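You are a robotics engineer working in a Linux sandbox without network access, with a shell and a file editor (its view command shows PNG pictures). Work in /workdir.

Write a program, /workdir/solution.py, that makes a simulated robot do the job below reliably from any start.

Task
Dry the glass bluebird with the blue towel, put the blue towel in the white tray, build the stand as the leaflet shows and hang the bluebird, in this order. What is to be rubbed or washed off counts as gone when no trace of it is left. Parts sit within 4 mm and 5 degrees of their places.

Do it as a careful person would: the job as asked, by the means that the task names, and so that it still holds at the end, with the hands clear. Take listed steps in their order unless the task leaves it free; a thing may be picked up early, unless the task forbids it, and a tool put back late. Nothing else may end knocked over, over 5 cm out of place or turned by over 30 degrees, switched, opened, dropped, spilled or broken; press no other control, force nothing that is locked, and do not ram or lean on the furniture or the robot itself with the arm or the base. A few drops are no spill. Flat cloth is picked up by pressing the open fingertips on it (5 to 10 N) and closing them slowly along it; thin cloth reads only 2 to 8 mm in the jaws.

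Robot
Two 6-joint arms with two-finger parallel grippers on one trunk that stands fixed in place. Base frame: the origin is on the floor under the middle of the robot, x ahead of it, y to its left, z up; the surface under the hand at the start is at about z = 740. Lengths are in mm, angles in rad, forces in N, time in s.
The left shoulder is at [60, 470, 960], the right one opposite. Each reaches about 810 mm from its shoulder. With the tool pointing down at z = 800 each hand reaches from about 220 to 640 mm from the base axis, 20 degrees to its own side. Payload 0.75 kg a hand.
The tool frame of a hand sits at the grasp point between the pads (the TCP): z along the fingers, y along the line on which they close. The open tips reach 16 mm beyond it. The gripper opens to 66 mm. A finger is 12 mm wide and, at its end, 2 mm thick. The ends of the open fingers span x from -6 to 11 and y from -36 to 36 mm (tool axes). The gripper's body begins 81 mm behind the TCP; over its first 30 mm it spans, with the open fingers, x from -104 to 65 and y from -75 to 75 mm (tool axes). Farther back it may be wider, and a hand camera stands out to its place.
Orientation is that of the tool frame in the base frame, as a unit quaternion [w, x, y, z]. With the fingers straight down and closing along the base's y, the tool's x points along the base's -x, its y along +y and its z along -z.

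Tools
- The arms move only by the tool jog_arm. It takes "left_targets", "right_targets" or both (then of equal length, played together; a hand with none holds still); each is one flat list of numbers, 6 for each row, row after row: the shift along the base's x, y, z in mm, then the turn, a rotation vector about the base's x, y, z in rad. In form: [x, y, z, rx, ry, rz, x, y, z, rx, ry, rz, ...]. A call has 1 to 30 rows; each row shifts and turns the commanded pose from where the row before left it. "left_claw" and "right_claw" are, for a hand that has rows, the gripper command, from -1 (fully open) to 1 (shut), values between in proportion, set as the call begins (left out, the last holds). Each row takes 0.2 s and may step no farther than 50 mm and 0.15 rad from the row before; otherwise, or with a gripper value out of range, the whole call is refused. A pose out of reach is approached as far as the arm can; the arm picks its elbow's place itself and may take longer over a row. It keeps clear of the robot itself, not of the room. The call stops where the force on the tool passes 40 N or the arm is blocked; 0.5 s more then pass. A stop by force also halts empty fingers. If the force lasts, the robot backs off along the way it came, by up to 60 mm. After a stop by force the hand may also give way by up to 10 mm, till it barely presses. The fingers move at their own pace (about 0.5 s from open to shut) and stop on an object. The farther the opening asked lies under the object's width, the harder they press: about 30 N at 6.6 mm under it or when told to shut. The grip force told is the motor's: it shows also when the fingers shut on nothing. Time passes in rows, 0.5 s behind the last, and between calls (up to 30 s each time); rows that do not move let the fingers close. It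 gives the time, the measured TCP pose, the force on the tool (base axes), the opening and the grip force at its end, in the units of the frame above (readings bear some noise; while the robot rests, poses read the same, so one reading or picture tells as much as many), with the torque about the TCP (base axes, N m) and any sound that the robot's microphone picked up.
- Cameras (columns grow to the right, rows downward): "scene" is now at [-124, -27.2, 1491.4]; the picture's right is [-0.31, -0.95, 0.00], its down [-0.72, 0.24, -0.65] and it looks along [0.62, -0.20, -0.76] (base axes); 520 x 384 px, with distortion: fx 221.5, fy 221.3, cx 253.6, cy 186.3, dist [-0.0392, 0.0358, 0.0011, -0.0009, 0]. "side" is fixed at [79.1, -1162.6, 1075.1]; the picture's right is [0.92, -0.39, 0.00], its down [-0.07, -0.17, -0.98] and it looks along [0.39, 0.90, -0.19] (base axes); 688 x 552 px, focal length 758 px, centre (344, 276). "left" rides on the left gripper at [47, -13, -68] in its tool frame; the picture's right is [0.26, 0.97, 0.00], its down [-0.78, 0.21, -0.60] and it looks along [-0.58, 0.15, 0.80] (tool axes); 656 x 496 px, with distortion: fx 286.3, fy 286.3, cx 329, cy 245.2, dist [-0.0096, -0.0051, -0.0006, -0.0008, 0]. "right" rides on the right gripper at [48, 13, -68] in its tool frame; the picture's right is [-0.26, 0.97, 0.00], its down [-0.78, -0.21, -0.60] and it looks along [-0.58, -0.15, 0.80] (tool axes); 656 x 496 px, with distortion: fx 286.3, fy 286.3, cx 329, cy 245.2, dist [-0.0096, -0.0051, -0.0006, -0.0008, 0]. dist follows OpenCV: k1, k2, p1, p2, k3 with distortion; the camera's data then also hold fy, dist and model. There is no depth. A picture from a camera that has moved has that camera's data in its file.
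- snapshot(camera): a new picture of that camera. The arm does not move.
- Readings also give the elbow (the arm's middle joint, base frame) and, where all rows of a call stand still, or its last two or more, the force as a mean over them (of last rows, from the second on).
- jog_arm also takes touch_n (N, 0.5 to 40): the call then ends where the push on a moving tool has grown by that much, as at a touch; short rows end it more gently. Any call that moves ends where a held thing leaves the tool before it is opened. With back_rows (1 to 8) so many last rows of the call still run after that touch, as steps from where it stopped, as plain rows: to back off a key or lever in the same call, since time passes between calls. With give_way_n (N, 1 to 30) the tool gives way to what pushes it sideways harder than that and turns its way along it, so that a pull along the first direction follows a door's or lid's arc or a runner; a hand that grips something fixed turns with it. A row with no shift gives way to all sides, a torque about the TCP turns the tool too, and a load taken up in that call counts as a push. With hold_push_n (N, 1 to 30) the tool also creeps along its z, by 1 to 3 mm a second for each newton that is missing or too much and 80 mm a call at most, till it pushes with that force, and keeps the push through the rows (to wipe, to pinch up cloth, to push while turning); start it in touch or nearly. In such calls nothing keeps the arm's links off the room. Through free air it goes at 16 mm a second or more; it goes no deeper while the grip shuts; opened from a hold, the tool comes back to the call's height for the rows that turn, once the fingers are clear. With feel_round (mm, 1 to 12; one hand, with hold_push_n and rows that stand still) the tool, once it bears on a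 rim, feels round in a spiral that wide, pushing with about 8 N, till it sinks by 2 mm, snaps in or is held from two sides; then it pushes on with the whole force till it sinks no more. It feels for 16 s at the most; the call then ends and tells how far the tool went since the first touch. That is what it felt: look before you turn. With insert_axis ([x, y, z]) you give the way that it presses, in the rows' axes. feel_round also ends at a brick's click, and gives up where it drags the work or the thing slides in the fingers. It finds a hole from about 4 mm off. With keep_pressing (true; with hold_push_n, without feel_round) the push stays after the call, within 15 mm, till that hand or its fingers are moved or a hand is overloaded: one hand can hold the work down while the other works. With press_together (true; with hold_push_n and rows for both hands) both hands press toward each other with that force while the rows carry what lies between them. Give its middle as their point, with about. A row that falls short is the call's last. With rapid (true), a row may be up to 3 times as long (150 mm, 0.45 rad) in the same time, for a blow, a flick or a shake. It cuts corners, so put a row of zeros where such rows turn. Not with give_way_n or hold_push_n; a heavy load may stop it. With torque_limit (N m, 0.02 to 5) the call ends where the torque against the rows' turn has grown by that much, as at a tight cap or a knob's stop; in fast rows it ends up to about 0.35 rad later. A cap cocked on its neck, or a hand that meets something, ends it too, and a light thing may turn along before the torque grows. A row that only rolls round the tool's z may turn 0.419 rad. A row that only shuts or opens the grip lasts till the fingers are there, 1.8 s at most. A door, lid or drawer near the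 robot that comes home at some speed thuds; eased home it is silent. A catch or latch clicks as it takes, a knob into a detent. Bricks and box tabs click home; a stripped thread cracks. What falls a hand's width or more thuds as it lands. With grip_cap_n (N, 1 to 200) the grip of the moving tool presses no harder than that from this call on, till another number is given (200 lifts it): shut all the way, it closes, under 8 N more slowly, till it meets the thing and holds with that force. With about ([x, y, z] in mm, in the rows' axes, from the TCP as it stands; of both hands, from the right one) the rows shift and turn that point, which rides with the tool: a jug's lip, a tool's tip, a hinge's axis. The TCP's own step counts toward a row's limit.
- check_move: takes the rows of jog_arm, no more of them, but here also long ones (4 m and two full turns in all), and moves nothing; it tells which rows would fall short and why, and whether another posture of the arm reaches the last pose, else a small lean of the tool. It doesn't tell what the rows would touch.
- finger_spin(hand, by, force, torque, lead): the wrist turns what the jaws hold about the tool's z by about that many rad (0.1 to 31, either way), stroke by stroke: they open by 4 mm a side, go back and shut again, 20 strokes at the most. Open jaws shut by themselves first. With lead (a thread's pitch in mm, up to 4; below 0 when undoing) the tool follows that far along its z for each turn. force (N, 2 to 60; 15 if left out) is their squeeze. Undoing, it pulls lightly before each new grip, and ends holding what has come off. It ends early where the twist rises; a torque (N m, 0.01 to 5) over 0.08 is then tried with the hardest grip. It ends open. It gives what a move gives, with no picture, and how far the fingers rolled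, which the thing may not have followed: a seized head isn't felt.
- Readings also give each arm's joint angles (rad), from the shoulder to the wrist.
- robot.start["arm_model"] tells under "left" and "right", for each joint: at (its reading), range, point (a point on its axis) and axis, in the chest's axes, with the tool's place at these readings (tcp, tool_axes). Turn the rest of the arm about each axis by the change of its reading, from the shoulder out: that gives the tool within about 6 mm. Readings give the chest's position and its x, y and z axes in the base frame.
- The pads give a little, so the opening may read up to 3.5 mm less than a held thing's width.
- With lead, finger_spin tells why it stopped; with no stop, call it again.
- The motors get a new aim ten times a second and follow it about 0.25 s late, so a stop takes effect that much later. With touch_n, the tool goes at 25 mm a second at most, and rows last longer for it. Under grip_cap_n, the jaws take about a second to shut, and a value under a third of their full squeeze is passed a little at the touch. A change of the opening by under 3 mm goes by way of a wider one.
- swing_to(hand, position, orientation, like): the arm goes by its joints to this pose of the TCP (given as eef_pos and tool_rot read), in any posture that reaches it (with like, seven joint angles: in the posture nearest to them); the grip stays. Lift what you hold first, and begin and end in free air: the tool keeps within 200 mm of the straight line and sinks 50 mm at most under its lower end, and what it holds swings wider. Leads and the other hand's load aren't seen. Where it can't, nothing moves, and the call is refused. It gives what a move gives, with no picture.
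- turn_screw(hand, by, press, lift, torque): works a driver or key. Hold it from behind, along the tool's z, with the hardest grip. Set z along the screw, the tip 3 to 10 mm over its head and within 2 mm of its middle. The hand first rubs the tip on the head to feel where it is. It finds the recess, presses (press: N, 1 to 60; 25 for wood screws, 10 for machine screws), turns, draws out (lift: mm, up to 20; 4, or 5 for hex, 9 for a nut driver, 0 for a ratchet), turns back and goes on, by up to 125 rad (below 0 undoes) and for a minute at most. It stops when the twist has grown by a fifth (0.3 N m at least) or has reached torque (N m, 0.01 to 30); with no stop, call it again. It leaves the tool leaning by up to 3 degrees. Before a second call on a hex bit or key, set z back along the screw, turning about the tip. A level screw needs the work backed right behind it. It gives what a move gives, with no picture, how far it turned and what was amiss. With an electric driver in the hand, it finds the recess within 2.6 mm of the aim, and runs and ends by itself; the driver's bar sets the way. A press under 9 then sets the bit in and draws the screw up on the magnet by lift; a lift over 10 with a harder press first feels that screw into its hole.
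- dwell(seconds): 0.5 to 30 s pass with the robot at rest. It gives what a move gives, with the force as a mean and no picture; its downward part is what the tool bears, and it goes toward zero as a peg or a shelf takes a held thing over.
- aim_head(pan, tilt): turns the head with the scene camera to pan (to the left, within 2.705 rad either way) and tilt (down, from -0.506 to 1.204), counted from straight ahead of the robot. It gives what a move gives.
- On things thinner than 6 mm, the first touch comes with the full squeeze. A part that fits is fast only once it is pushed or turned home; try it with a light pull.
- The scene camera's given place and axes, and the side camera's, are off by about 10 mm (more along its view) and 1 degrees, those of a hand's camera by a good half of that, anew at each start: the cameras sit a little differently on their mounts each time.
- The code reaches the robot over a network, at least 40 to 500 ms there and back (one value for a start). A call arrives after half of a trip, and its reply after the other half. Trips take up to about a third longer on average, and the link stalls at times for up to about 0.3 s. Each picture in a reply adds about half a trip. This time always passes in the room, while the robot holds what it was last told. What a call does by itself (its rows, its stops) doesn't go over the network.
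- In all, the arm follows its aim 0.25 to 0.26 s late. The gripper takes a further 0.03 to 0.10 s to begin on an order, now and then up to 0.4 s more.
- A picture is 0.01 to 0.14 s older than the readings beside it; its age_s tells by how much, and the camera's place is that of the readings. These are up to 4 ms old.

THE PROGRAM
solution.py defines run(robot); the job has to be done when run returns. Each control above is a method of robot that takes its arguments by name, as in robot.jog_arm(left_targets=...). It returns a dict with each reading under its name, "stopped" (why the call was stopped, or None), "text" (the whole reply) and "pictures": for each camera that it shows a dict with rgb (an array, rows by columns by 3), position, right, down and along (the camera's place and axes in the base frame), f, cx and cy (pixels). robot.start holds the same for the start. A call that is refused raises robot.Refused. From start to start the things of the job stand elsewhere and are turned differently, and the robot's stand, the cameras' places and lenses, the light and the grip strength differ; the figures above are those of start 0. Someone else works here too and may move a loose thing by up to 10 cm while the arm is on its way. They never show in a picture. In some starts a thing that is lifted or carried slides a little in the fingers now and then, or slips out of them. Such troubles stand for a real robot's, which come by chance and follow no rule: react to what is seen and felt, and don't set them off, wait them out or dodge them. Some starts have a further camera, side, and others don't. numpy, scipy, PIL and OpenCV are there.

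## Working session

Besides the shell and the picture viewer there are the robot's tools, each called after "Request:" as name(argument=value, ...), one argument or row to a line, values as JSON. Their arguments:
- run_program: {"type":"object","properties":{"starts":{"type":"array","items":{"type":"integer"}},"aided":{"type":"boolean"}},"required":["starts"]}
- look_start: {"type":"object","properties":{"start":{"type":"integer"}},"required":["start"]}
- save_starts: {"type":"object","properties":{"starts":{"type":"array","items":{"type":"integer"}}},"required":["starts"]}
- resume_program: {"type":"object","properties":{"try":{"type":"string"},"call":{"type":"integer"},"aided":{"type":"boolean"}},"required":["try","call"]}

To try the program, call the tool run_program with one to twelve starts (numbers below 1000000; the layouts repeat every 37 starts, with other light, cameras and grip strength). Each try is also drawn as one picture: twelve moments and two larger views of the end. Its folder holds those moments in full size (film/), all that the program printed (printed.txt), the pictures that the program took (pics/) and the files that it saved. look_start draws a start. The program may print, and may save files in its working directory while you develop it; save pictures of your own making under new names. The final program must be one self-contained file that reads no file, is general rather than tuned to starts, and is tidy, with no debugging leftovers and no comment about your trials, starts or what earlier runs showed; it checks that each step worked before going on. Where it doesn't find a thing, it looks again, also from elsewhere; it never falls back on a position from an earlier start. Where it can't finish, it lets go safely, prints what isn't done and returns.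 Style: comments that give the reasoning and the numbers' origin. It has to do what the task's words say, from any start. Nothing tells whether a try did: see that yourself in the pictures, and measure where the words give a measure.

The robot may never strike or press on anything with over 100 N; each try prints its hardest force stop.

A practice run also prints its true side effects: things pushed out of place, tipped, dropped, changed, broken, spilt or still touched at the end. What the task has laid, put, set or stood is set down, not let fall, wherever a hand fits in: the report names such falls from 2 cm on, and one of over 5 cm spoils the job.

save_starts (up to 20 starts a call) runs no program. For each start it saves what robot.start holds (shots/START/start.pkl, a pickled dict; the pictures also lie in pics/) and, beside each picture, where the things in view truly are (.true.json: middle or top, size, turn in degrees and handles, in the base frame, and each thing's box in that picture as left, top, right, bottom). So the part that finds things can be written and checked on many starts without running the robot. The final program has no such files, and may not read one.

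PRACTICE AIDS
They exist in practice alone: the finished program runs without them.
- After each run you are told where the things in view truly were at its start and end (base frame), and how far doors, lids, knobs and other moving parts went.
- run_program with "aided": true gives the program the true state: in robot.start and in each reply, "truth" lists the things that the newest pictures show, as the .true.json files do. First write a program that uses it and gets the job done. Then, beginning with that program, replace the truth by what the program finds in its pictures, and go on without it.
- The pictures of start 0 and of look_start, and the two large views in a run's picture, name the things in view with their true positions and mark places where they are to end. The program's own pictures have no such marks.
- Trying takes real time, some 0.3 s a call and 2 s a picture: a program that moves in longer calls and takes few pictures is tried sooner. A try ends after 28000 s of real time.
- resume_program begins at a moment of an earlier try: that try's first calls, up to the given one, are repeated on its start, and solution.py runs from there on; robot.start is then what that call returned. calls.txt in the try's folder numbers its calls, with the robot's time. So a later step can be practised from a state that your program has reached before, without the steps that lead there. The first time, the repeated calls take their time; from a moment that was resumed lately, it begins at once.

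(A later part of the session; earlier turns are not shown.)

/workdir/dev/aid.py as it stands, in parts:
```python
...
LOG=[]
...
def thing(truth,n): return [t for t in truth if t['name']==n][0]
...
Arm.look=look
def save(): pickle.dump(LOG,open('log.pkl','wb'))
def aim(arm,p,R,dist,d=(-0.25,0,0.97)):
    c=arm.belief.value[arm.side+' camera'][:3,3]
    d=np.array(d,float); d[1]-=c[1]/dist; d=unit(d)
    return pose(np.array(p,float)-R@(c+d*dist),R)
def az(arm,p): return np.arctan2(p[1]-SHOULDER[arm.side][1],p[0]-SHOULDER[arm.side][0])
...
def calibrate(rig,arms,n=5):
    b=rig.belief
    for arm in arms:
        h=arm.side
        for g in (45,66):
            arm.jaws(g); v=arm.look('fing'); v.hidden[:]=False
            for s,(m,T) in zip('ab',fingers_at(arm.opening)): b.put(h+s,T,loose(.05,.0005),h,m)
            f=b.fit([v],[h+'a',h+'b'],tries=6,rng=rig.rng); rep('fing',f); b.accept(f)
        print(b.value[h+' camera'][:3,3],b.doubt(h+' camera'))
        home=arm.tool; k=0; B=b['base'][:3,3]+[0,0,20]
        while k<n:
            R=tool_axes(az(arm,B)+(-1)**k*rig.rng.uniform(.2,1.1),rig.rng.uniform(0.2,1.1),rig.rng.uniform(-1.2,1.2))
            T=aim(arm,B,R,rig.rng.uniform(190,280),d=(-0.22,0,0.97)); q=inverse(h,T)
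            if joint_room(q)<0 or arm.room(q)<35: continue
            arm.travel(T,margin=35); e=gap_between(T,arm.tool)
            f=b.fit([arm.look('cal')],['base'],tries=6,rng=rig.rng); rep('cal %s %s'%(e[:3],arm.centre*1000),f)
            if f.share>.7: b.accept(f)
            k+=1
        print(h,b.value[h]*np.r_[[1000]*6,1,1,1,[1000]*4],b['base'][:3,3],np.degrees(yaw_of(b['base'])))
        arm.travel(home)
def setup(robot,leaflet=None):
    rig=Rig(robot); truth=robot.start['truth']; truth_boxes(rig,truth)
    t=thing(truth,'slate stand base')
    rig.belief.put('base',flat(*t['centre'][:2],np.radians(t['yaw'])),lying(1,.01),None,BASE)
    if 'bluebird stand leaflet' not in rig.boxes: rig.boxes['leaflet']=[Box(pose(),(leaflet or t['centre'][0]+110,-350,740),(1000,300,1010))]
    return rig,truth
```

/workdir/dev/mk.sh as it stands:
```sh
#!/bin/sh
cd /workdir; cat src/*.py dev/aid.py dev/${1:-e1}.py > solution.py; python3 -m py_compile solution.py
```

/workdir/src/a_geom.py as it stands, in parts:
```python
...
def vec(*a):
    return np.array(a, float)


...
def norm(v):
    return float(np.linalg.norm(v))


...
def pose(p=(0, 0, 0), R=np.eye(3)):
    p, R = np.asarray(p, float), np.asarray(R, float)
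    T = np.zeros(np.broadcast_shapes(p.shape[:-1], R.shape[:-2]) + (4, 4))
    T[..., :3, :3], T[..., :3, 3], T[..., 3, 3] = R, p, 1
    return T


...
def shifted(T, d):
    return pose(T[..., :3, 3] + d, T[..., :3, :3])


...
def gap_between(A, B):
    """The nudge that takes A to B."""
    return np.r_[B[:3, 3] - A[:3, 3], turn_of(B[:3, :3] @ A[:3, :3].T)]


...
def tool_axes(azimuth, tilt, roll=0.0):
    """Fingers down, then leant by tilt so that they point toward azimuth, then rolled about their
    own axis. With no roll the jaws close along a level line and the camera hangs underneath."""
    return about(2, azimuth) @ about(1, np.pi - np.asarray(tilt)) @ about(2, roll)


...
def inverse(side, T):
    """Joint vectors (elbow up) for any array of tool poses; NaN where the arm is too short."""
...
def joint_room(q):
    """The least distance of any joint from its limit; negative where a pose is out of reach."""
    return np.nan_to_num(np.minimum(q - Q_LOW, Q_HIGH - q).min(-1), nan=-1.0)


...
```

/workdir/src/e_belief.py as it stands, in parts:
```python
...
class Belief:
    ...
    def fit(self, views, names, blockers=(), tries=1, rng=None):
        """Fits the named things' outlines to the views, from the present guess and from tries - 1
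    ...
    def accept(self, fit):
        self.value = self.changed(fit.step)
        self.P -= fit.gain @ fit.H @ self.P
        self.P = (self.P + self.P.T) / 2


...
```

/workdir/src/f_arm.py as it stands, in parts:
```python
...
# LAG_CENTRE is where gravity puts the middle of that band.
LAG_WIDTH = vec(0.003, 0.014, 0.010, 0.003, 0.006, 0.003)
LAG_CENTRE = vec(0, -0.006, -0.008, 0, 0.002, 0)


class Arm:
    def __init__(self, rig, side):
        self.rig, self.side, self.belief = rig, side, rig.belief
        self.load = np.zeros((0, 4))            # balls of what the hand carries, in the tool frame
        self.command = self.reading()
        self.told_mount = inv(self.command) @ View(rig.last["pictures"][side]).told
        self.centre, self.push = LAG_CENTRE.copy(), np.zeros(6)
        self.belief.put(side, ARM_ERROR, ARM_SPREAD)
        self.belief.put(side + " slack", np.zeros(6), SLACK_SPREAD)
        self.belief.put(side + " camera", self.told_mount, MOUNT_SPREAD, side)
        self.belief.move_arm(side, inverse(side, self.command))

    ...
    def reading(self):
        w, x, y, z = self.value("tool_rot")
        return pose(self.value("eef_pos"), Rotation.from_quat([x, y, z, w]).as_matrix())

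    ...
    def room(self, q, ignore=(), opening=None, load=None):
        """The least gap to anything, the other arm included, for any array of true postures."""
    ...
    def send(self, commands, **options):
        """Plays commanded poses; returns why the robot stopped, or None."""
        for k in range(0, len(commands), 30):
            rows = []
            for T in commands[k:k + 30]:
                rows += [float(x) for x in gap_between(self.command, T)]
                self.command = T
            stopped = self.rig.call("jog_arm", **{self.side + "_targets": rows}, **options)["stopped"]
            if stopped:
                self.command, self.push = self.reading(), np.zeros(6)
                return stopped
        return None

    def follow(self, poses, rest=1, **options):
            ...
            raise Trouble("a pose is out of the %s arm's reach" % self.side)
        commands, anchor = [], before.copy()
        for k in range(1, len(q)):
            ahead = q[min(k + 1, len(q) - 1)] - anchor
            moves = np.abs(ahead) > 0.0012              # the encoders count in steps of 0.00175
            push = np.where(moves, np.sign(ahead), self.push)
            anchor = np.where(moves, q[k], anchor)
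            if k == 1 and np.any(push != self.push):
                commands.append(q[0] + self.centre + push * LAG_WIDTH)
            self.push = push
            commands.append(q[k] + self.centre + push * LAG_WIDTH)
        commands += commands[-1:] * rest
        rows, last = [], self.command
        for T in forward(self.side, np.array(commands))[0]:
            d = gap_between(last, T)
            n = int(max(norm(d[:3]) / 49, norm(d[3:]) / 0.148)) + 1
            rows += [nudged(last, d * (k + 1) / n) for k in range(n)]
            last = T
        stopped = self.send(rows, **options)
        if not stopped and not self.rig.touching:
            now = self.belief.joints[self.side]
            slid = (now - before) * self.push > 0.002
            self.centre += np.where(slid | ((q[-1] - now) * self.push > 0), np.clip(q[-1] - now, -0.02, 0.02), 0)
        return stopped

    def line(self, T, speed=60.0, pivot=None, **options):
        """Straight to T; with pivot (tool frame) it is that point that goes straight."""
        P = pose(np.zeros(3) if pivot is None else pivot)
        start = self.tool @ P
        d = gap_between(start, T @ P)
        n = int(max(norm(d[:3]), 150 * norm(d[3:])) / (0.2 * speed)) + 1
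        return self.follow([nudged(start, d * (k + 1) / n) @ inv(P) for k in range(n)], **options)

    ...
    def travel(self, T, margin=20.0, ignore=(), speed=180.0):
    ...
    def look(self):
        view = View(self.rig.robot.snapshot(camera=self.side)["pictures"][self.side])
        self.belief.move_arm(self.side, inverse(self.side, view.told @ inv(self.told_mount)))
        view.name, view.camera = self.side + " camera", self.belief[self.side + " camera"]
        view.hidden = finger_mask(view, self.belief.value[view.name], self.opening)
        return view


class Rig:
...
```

View /workdir/dev/m2.png

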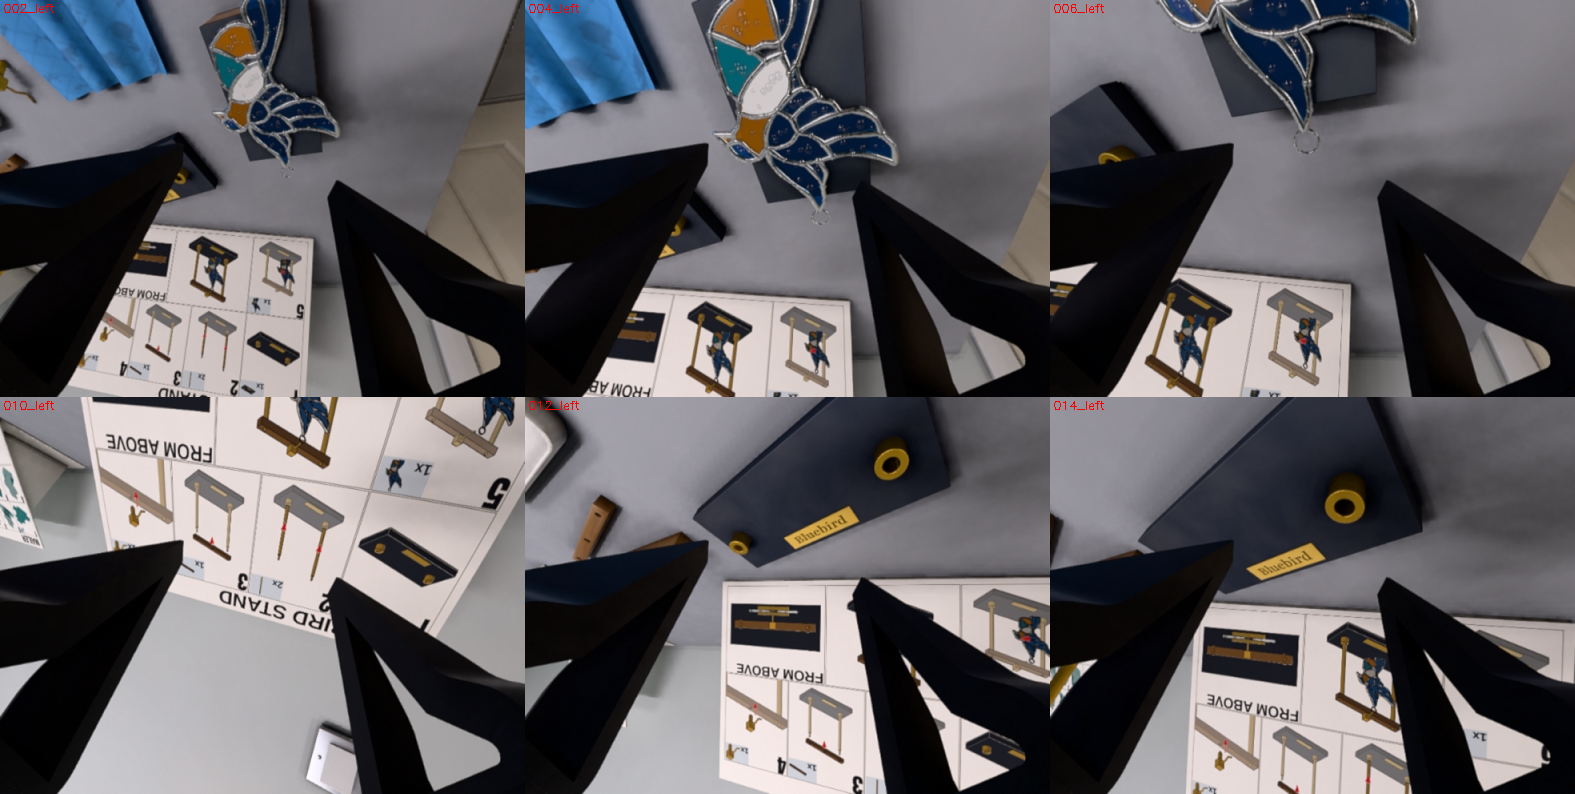

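View /workdir/dev/m.png

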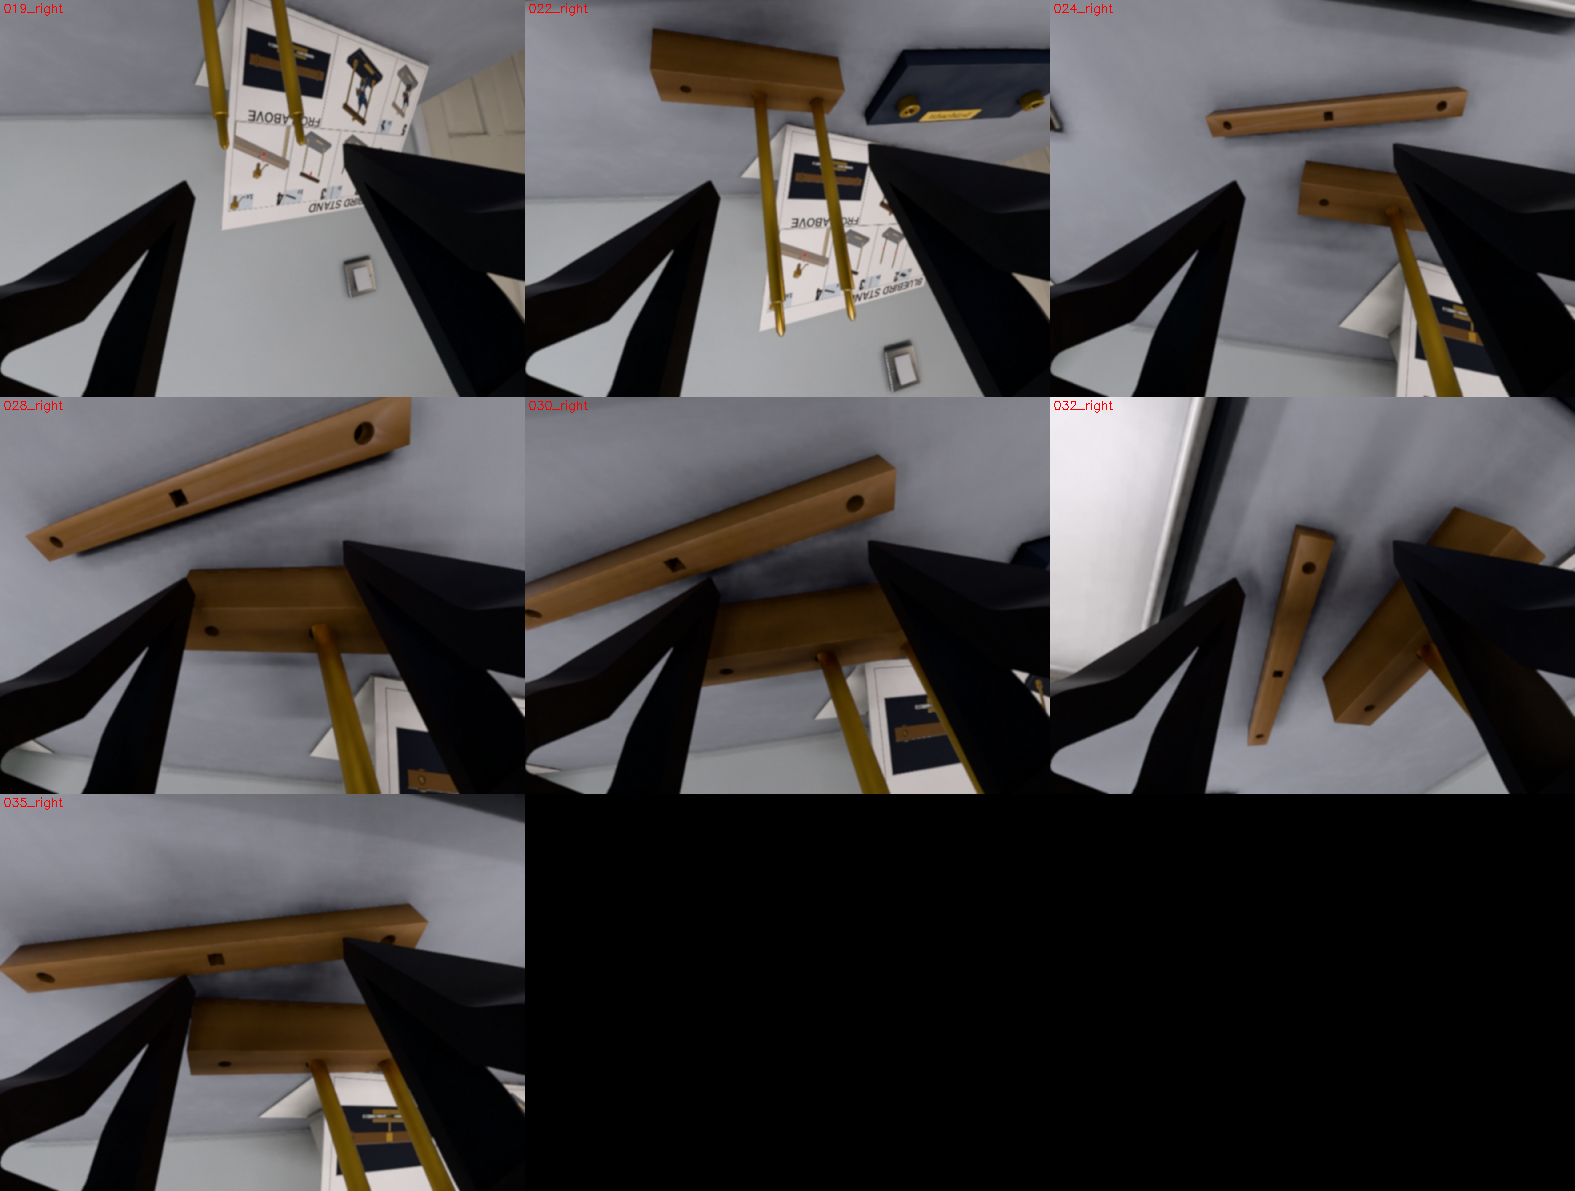

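```bash
cd /workdir && python3 - <<'E'
import cv2,numpy as np
P='runs/005_start1/pics/'
def c(f,b,s): 
    im=cv2.imread(P+f)[b[1]:b[3],b[0]:b[2]]; return cv2.rotate(cv2.resize(im,None,fx=s,fy=s,interpolation=cv2.INTER_CUBIC),cv2.ROTATE_180)
a=c('014_left.png',(170,250,420,496),3); b=c('010_left.png',(100,0,470,200),3)
H=max(a.shape[0],b.shape[0]); o=np.zeros((H,a.shape[1]+b.shape[1],3),np.uint8); o[:a.shape[0],:a.shape[1]]=a; o[:b.shape[0],a.shape[1]:]=b
cv2.imwrite('dev/m.png',o)
E
```

```text
(no output)
```

View /workdir/dev/m.png

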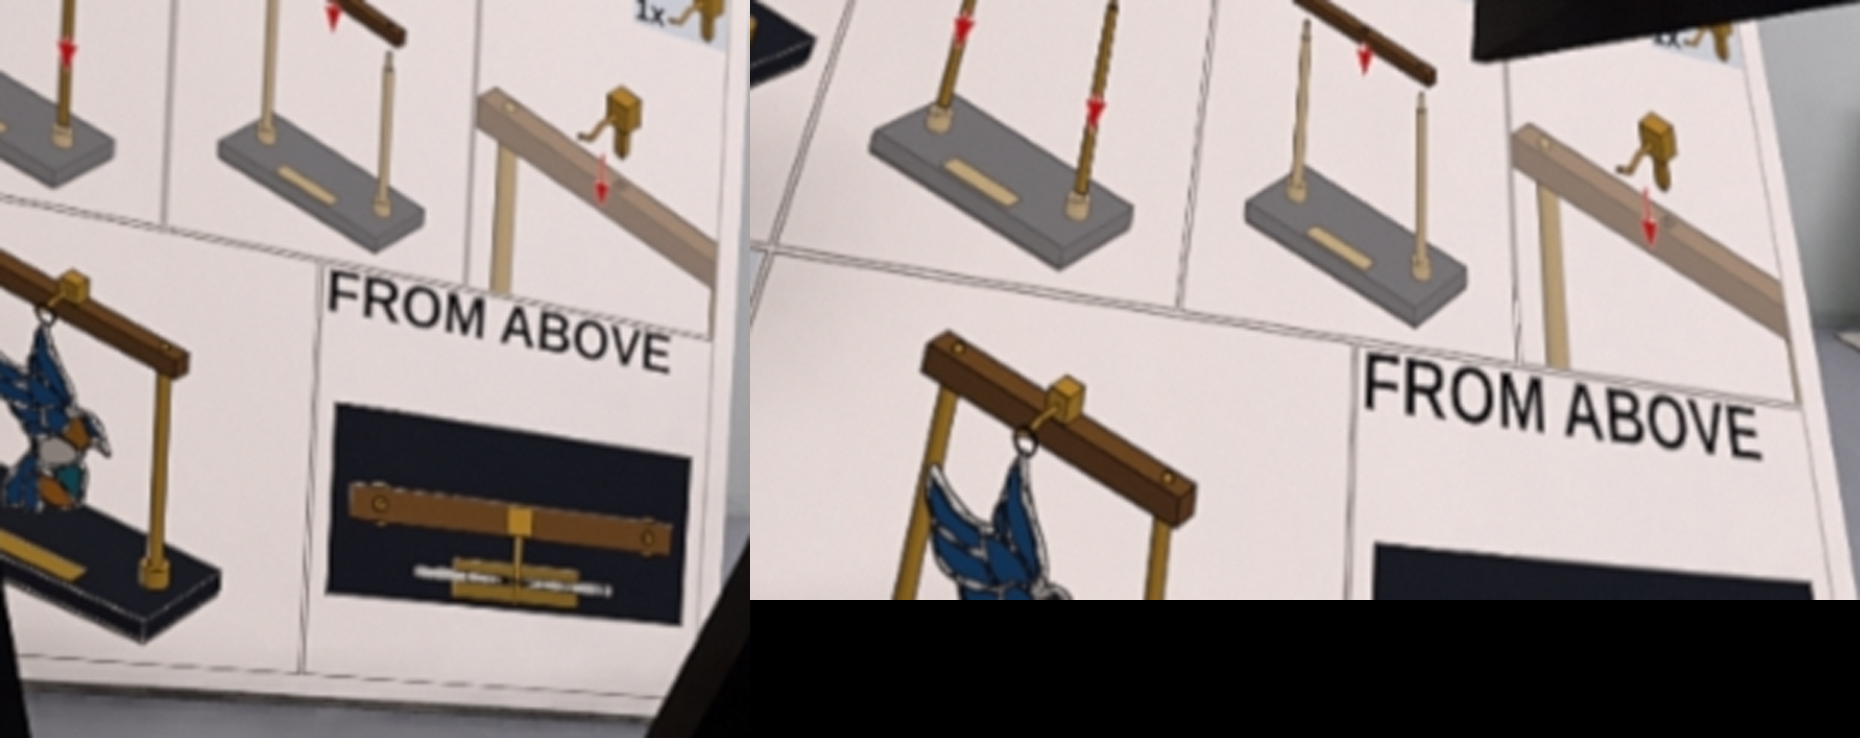

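```bash
cd /workdir && python3 - <<'E'
import re
s=open('src/f_arm.py').read()
s=s.replace('''LAG_WIDTH = vec(0.003, 0.014, 0.010, 0.003, 0.006, 0.003)
LAG_CENTRE = vec(0, -0.006, -0.008, 0, 0.002, 0)

''','''LAG_WIDTH = vec(0.003, 0.011, 0.008, 0.003, 0.005, 0.003)
LAG_CENTRE = vec(0, -0.010, -0.008, 0, 0.002, 0)


class Lag:
    """A small Kalman filter for each joint, on the middle and the half width of its friction band."""

    def __init__(self):
        self.band = np.c_[LAG_CENTRE, LAG_WIDTH]
        self.P = np.array([np.diag([0.01, 0.4 * w]) ** 2 for w in LAG_WIDTH])

    def lead(self, push):
        return self.band[:, 0] + push * self.band[:, 1]

    def drift(self, amount):
        self.P += np.square(amount * LAG_WIDTH)[:, None, None] * np.diag([1.0, 0.05])

    def learn(self, push, lead, which):
        h = np.c_[np.ones(6), push]
        Ph = np.einsum("jab,jb->ja", self.P, h)
        gain = Ph / ((h * Ph).sum(1) + 0.0005 ** 2)[:, None] * which[:, None]
        self.band += gain * np.clip(lead - self.lead(push), -0.025, 0.025)[:, None]
        self.band[:, 1] = np.clip(self.band[:, 1], 0, 2.5 * LAG_WIDTH)
        self.P -= gain[:, :, None] * Ph[:, None, :]

''')
s=s.replace("self.centre, self.push = LAG_CENTRE.copy(), np.zeros(6)","self.lag, self.push = Lag(), np.zeros(6)")
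s=s.replace('''                self.command, self.push = self.reading(), np.zeros(6)
                return stopped''','''                self.command, self.push = self.reading(), np.zeros(6)
                self.lag.drift(1.5)
                return stopped''')
s=s.replace("q[0] + self.centre + push * LAG_WIDTH","q[0] + self.lag.lead(push)").replace("q[k] + self.centre + push * LAG_WIDTH","q[k] + self.lag.lead(push)")
s=s.replace('''            self.centre += np.where(slid | ((q[-1] - now) * self.push > 0), np.clip(q[-1] - now, -0.02, 0.02), 0)
''','''            self.lag.drift(0.03 + norm(q[-1] - before))
            self.lag.learn(self.push, commands[-1] - now, slid | ((q[-1] - now) * self.push > 0.0012))
''').replace("slid = (now - before) * self.push > 0.002","slid = (now - before) * self.push > 0.001")
open('src/f_arm.py','w').write(s)
s=open('dev/aid.py').read()
s=s.replace("arm.centre*1000","np.round(arm.lag.band.T*1000).ravel()")
s=s.replace("def save(): pickle.dump(LOG,open('log.pkl','wb'))",'''CALLS=[]
_call=Rig.call
def call(self,name,**a):
    o=_call(self,name,**a)
    CALLS.append(dict(name=name,args=a,reply={k:v for k,v in o.items() if k!='pictures'},cmd={x.side:x.command.copy() for x in (self.left,self.right)},push={x.side:x.push.copy() for x in (self.left,self.right)}))
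    return o
Rig.call=call
def save(): pickle.dump(LOG,open('log.pkl','wb')); pickle.dump(CALLS,open('calls.pkl','wb'))
def view_at(rig,arm,p,dist,tilt,daz=0,roll=0,name=None,fit=None,margin=25,d=(-0.22,0,0.97)):
    "nearest feasible view to the one asked"
    best=None
    for k in range(300):
        w=k/300; r=rig.rng.normal(size=4)*w
        R=tool_axes(az(arm,p)+daz+r[0]*.7,tilt+r[1]*.5,roll+r[2]); T=aim(arm,p,R,dist*(1+abs(r[3])*.6),d); q=inverse(arm.side,T)
        if joint_room(q)>0 and arm.room(q)>margin: break
    else: print('no view',name); return None
    try: arm.travel(T,margin=margin)
    except Trouble as e: print(e); return None
    v=arm.look(name)
    if fit:
        f=rig.belief.fit([v],fit,tries=3,rng=rig.rng)
        if f.share>.7 and f.count>20: rig.belief.accept(f)
    return v''')
s=s.replace("f=b.fit([arm.look('cal')],['base'],tries=6,rng=rig.rng)","f=b.fit([arm.look('cal')],['base'],tries=20,rng=rig.rng)")
open('dev/aid.py','w').write(s)
E
cat > dev/e1.py <<'E'
def fine(rig,arm,p):
    T0=pose(p,tool_axes(az(arm,p),.4)); arm.travel(T0)
    for d in [(0,0,0),(0,0,-10),(0,0,10),(3,0,0),(-3,0,0),(0,3,0),(0,0,1),(0,0,-1),(20,0,0),(0,0,-30)]:
        T=shifted(T0,d); out=[]
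        for k in range(3):
            arm.line(T); e=gap_between(T,arm.tool); out.append('%.1f/%.0f'%(norm(e[:3]),1000*norm(e[3:])))
        print(d,*out)
    print(np.round(arm.lag.band.T*1000,1))
def run(robot):
  try:
    rig,truth=setup(robot); b=rig.belief; L,R=rig.left,rig.right
    calibrate(rig,[L,R],5)
    bird=np.array(thing(truth,'glass bluebird')['centre'])
    hook=[t for t in truth if t['name']=='brass hook']
    homeL,homeR=L.tool,R.tool
    fine(rig,L,(400,bird[1]-120,880))
    for dist,tilt,daz,roll in [(260,.1,.5,0),(200,.1,0,0),(200,.6,.5,0),(200,.7,-.6,0),(150,.2,.3,1.5),(200,1.2,0,0)]: view_at(rig,L,bird,dist,tilt,daz,roll,'bird',['base'])
    for dx in (-50,0,50,80): view_at(rig,L,bird+[dx,0,0],120,.15,.5,0,'birdclose',margin=12)
    view_at(rig,L,b['base'][:3,3],250,.6,0,0,'base',['base'])
    L.travel(homeL)
    if hook:
        h=np.array(hook[0]['centre'])
        for dist,tilt,daz,roll in [(200,.2,0,0),(120,.1,0,0),(120,.7,1,0),(120,.7,-1,0),(130,1.0,0,0),(130,1.0,.7,0),(130,1.0,-.7,0),(120,.5,0,2.5)]: view_at(rig,R,h,dist,tilt,daz,roll,'hook',['base'],margin=10)
    h=np.array(thing(truth,'oak cross bar')['centre'])
    for dist,tilt,daz,roll in [(220,.2,0,0),(160,.7,.7,0),(160,.7,-.7,0)]: view_at(rig,R,h,dist,tilt,daz,roll,'bar',['base'])
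    u=np.mean([t['centre'] for t in truth if 'upright' in t['name']],0)
    for dz,dist,tilt,daz,roll in [(0,300,1.2,0,0),(90,130,1.4,0,0),(90,130,1.3,-.8,0),(90,130,.8,.5,0),(-70,220,.9,-.5,0),(-70,220,.9,.5,0)]: view_at(rig,R,u+[0,0,dz],dist,tilt,daz,roll,'rods',['base'])
    h=np.array(thing(truth,'dish')['top'])
    for dist,tilt,daz,roll in [(330,.1,0,0),(300,.5,.7,0)]: view_at(rig,R,h,dist,tilt,daz,roll,'tray',['base'])
    view_at(rig,R,b['base'][:3,3],250,.6,0,0,'base',['base'])
    fine(rig,R,(400,-120,900))
    print(rig.last['clock'])
  finally: save()
E
dev/mk.sh
```

```text
(no output)
```

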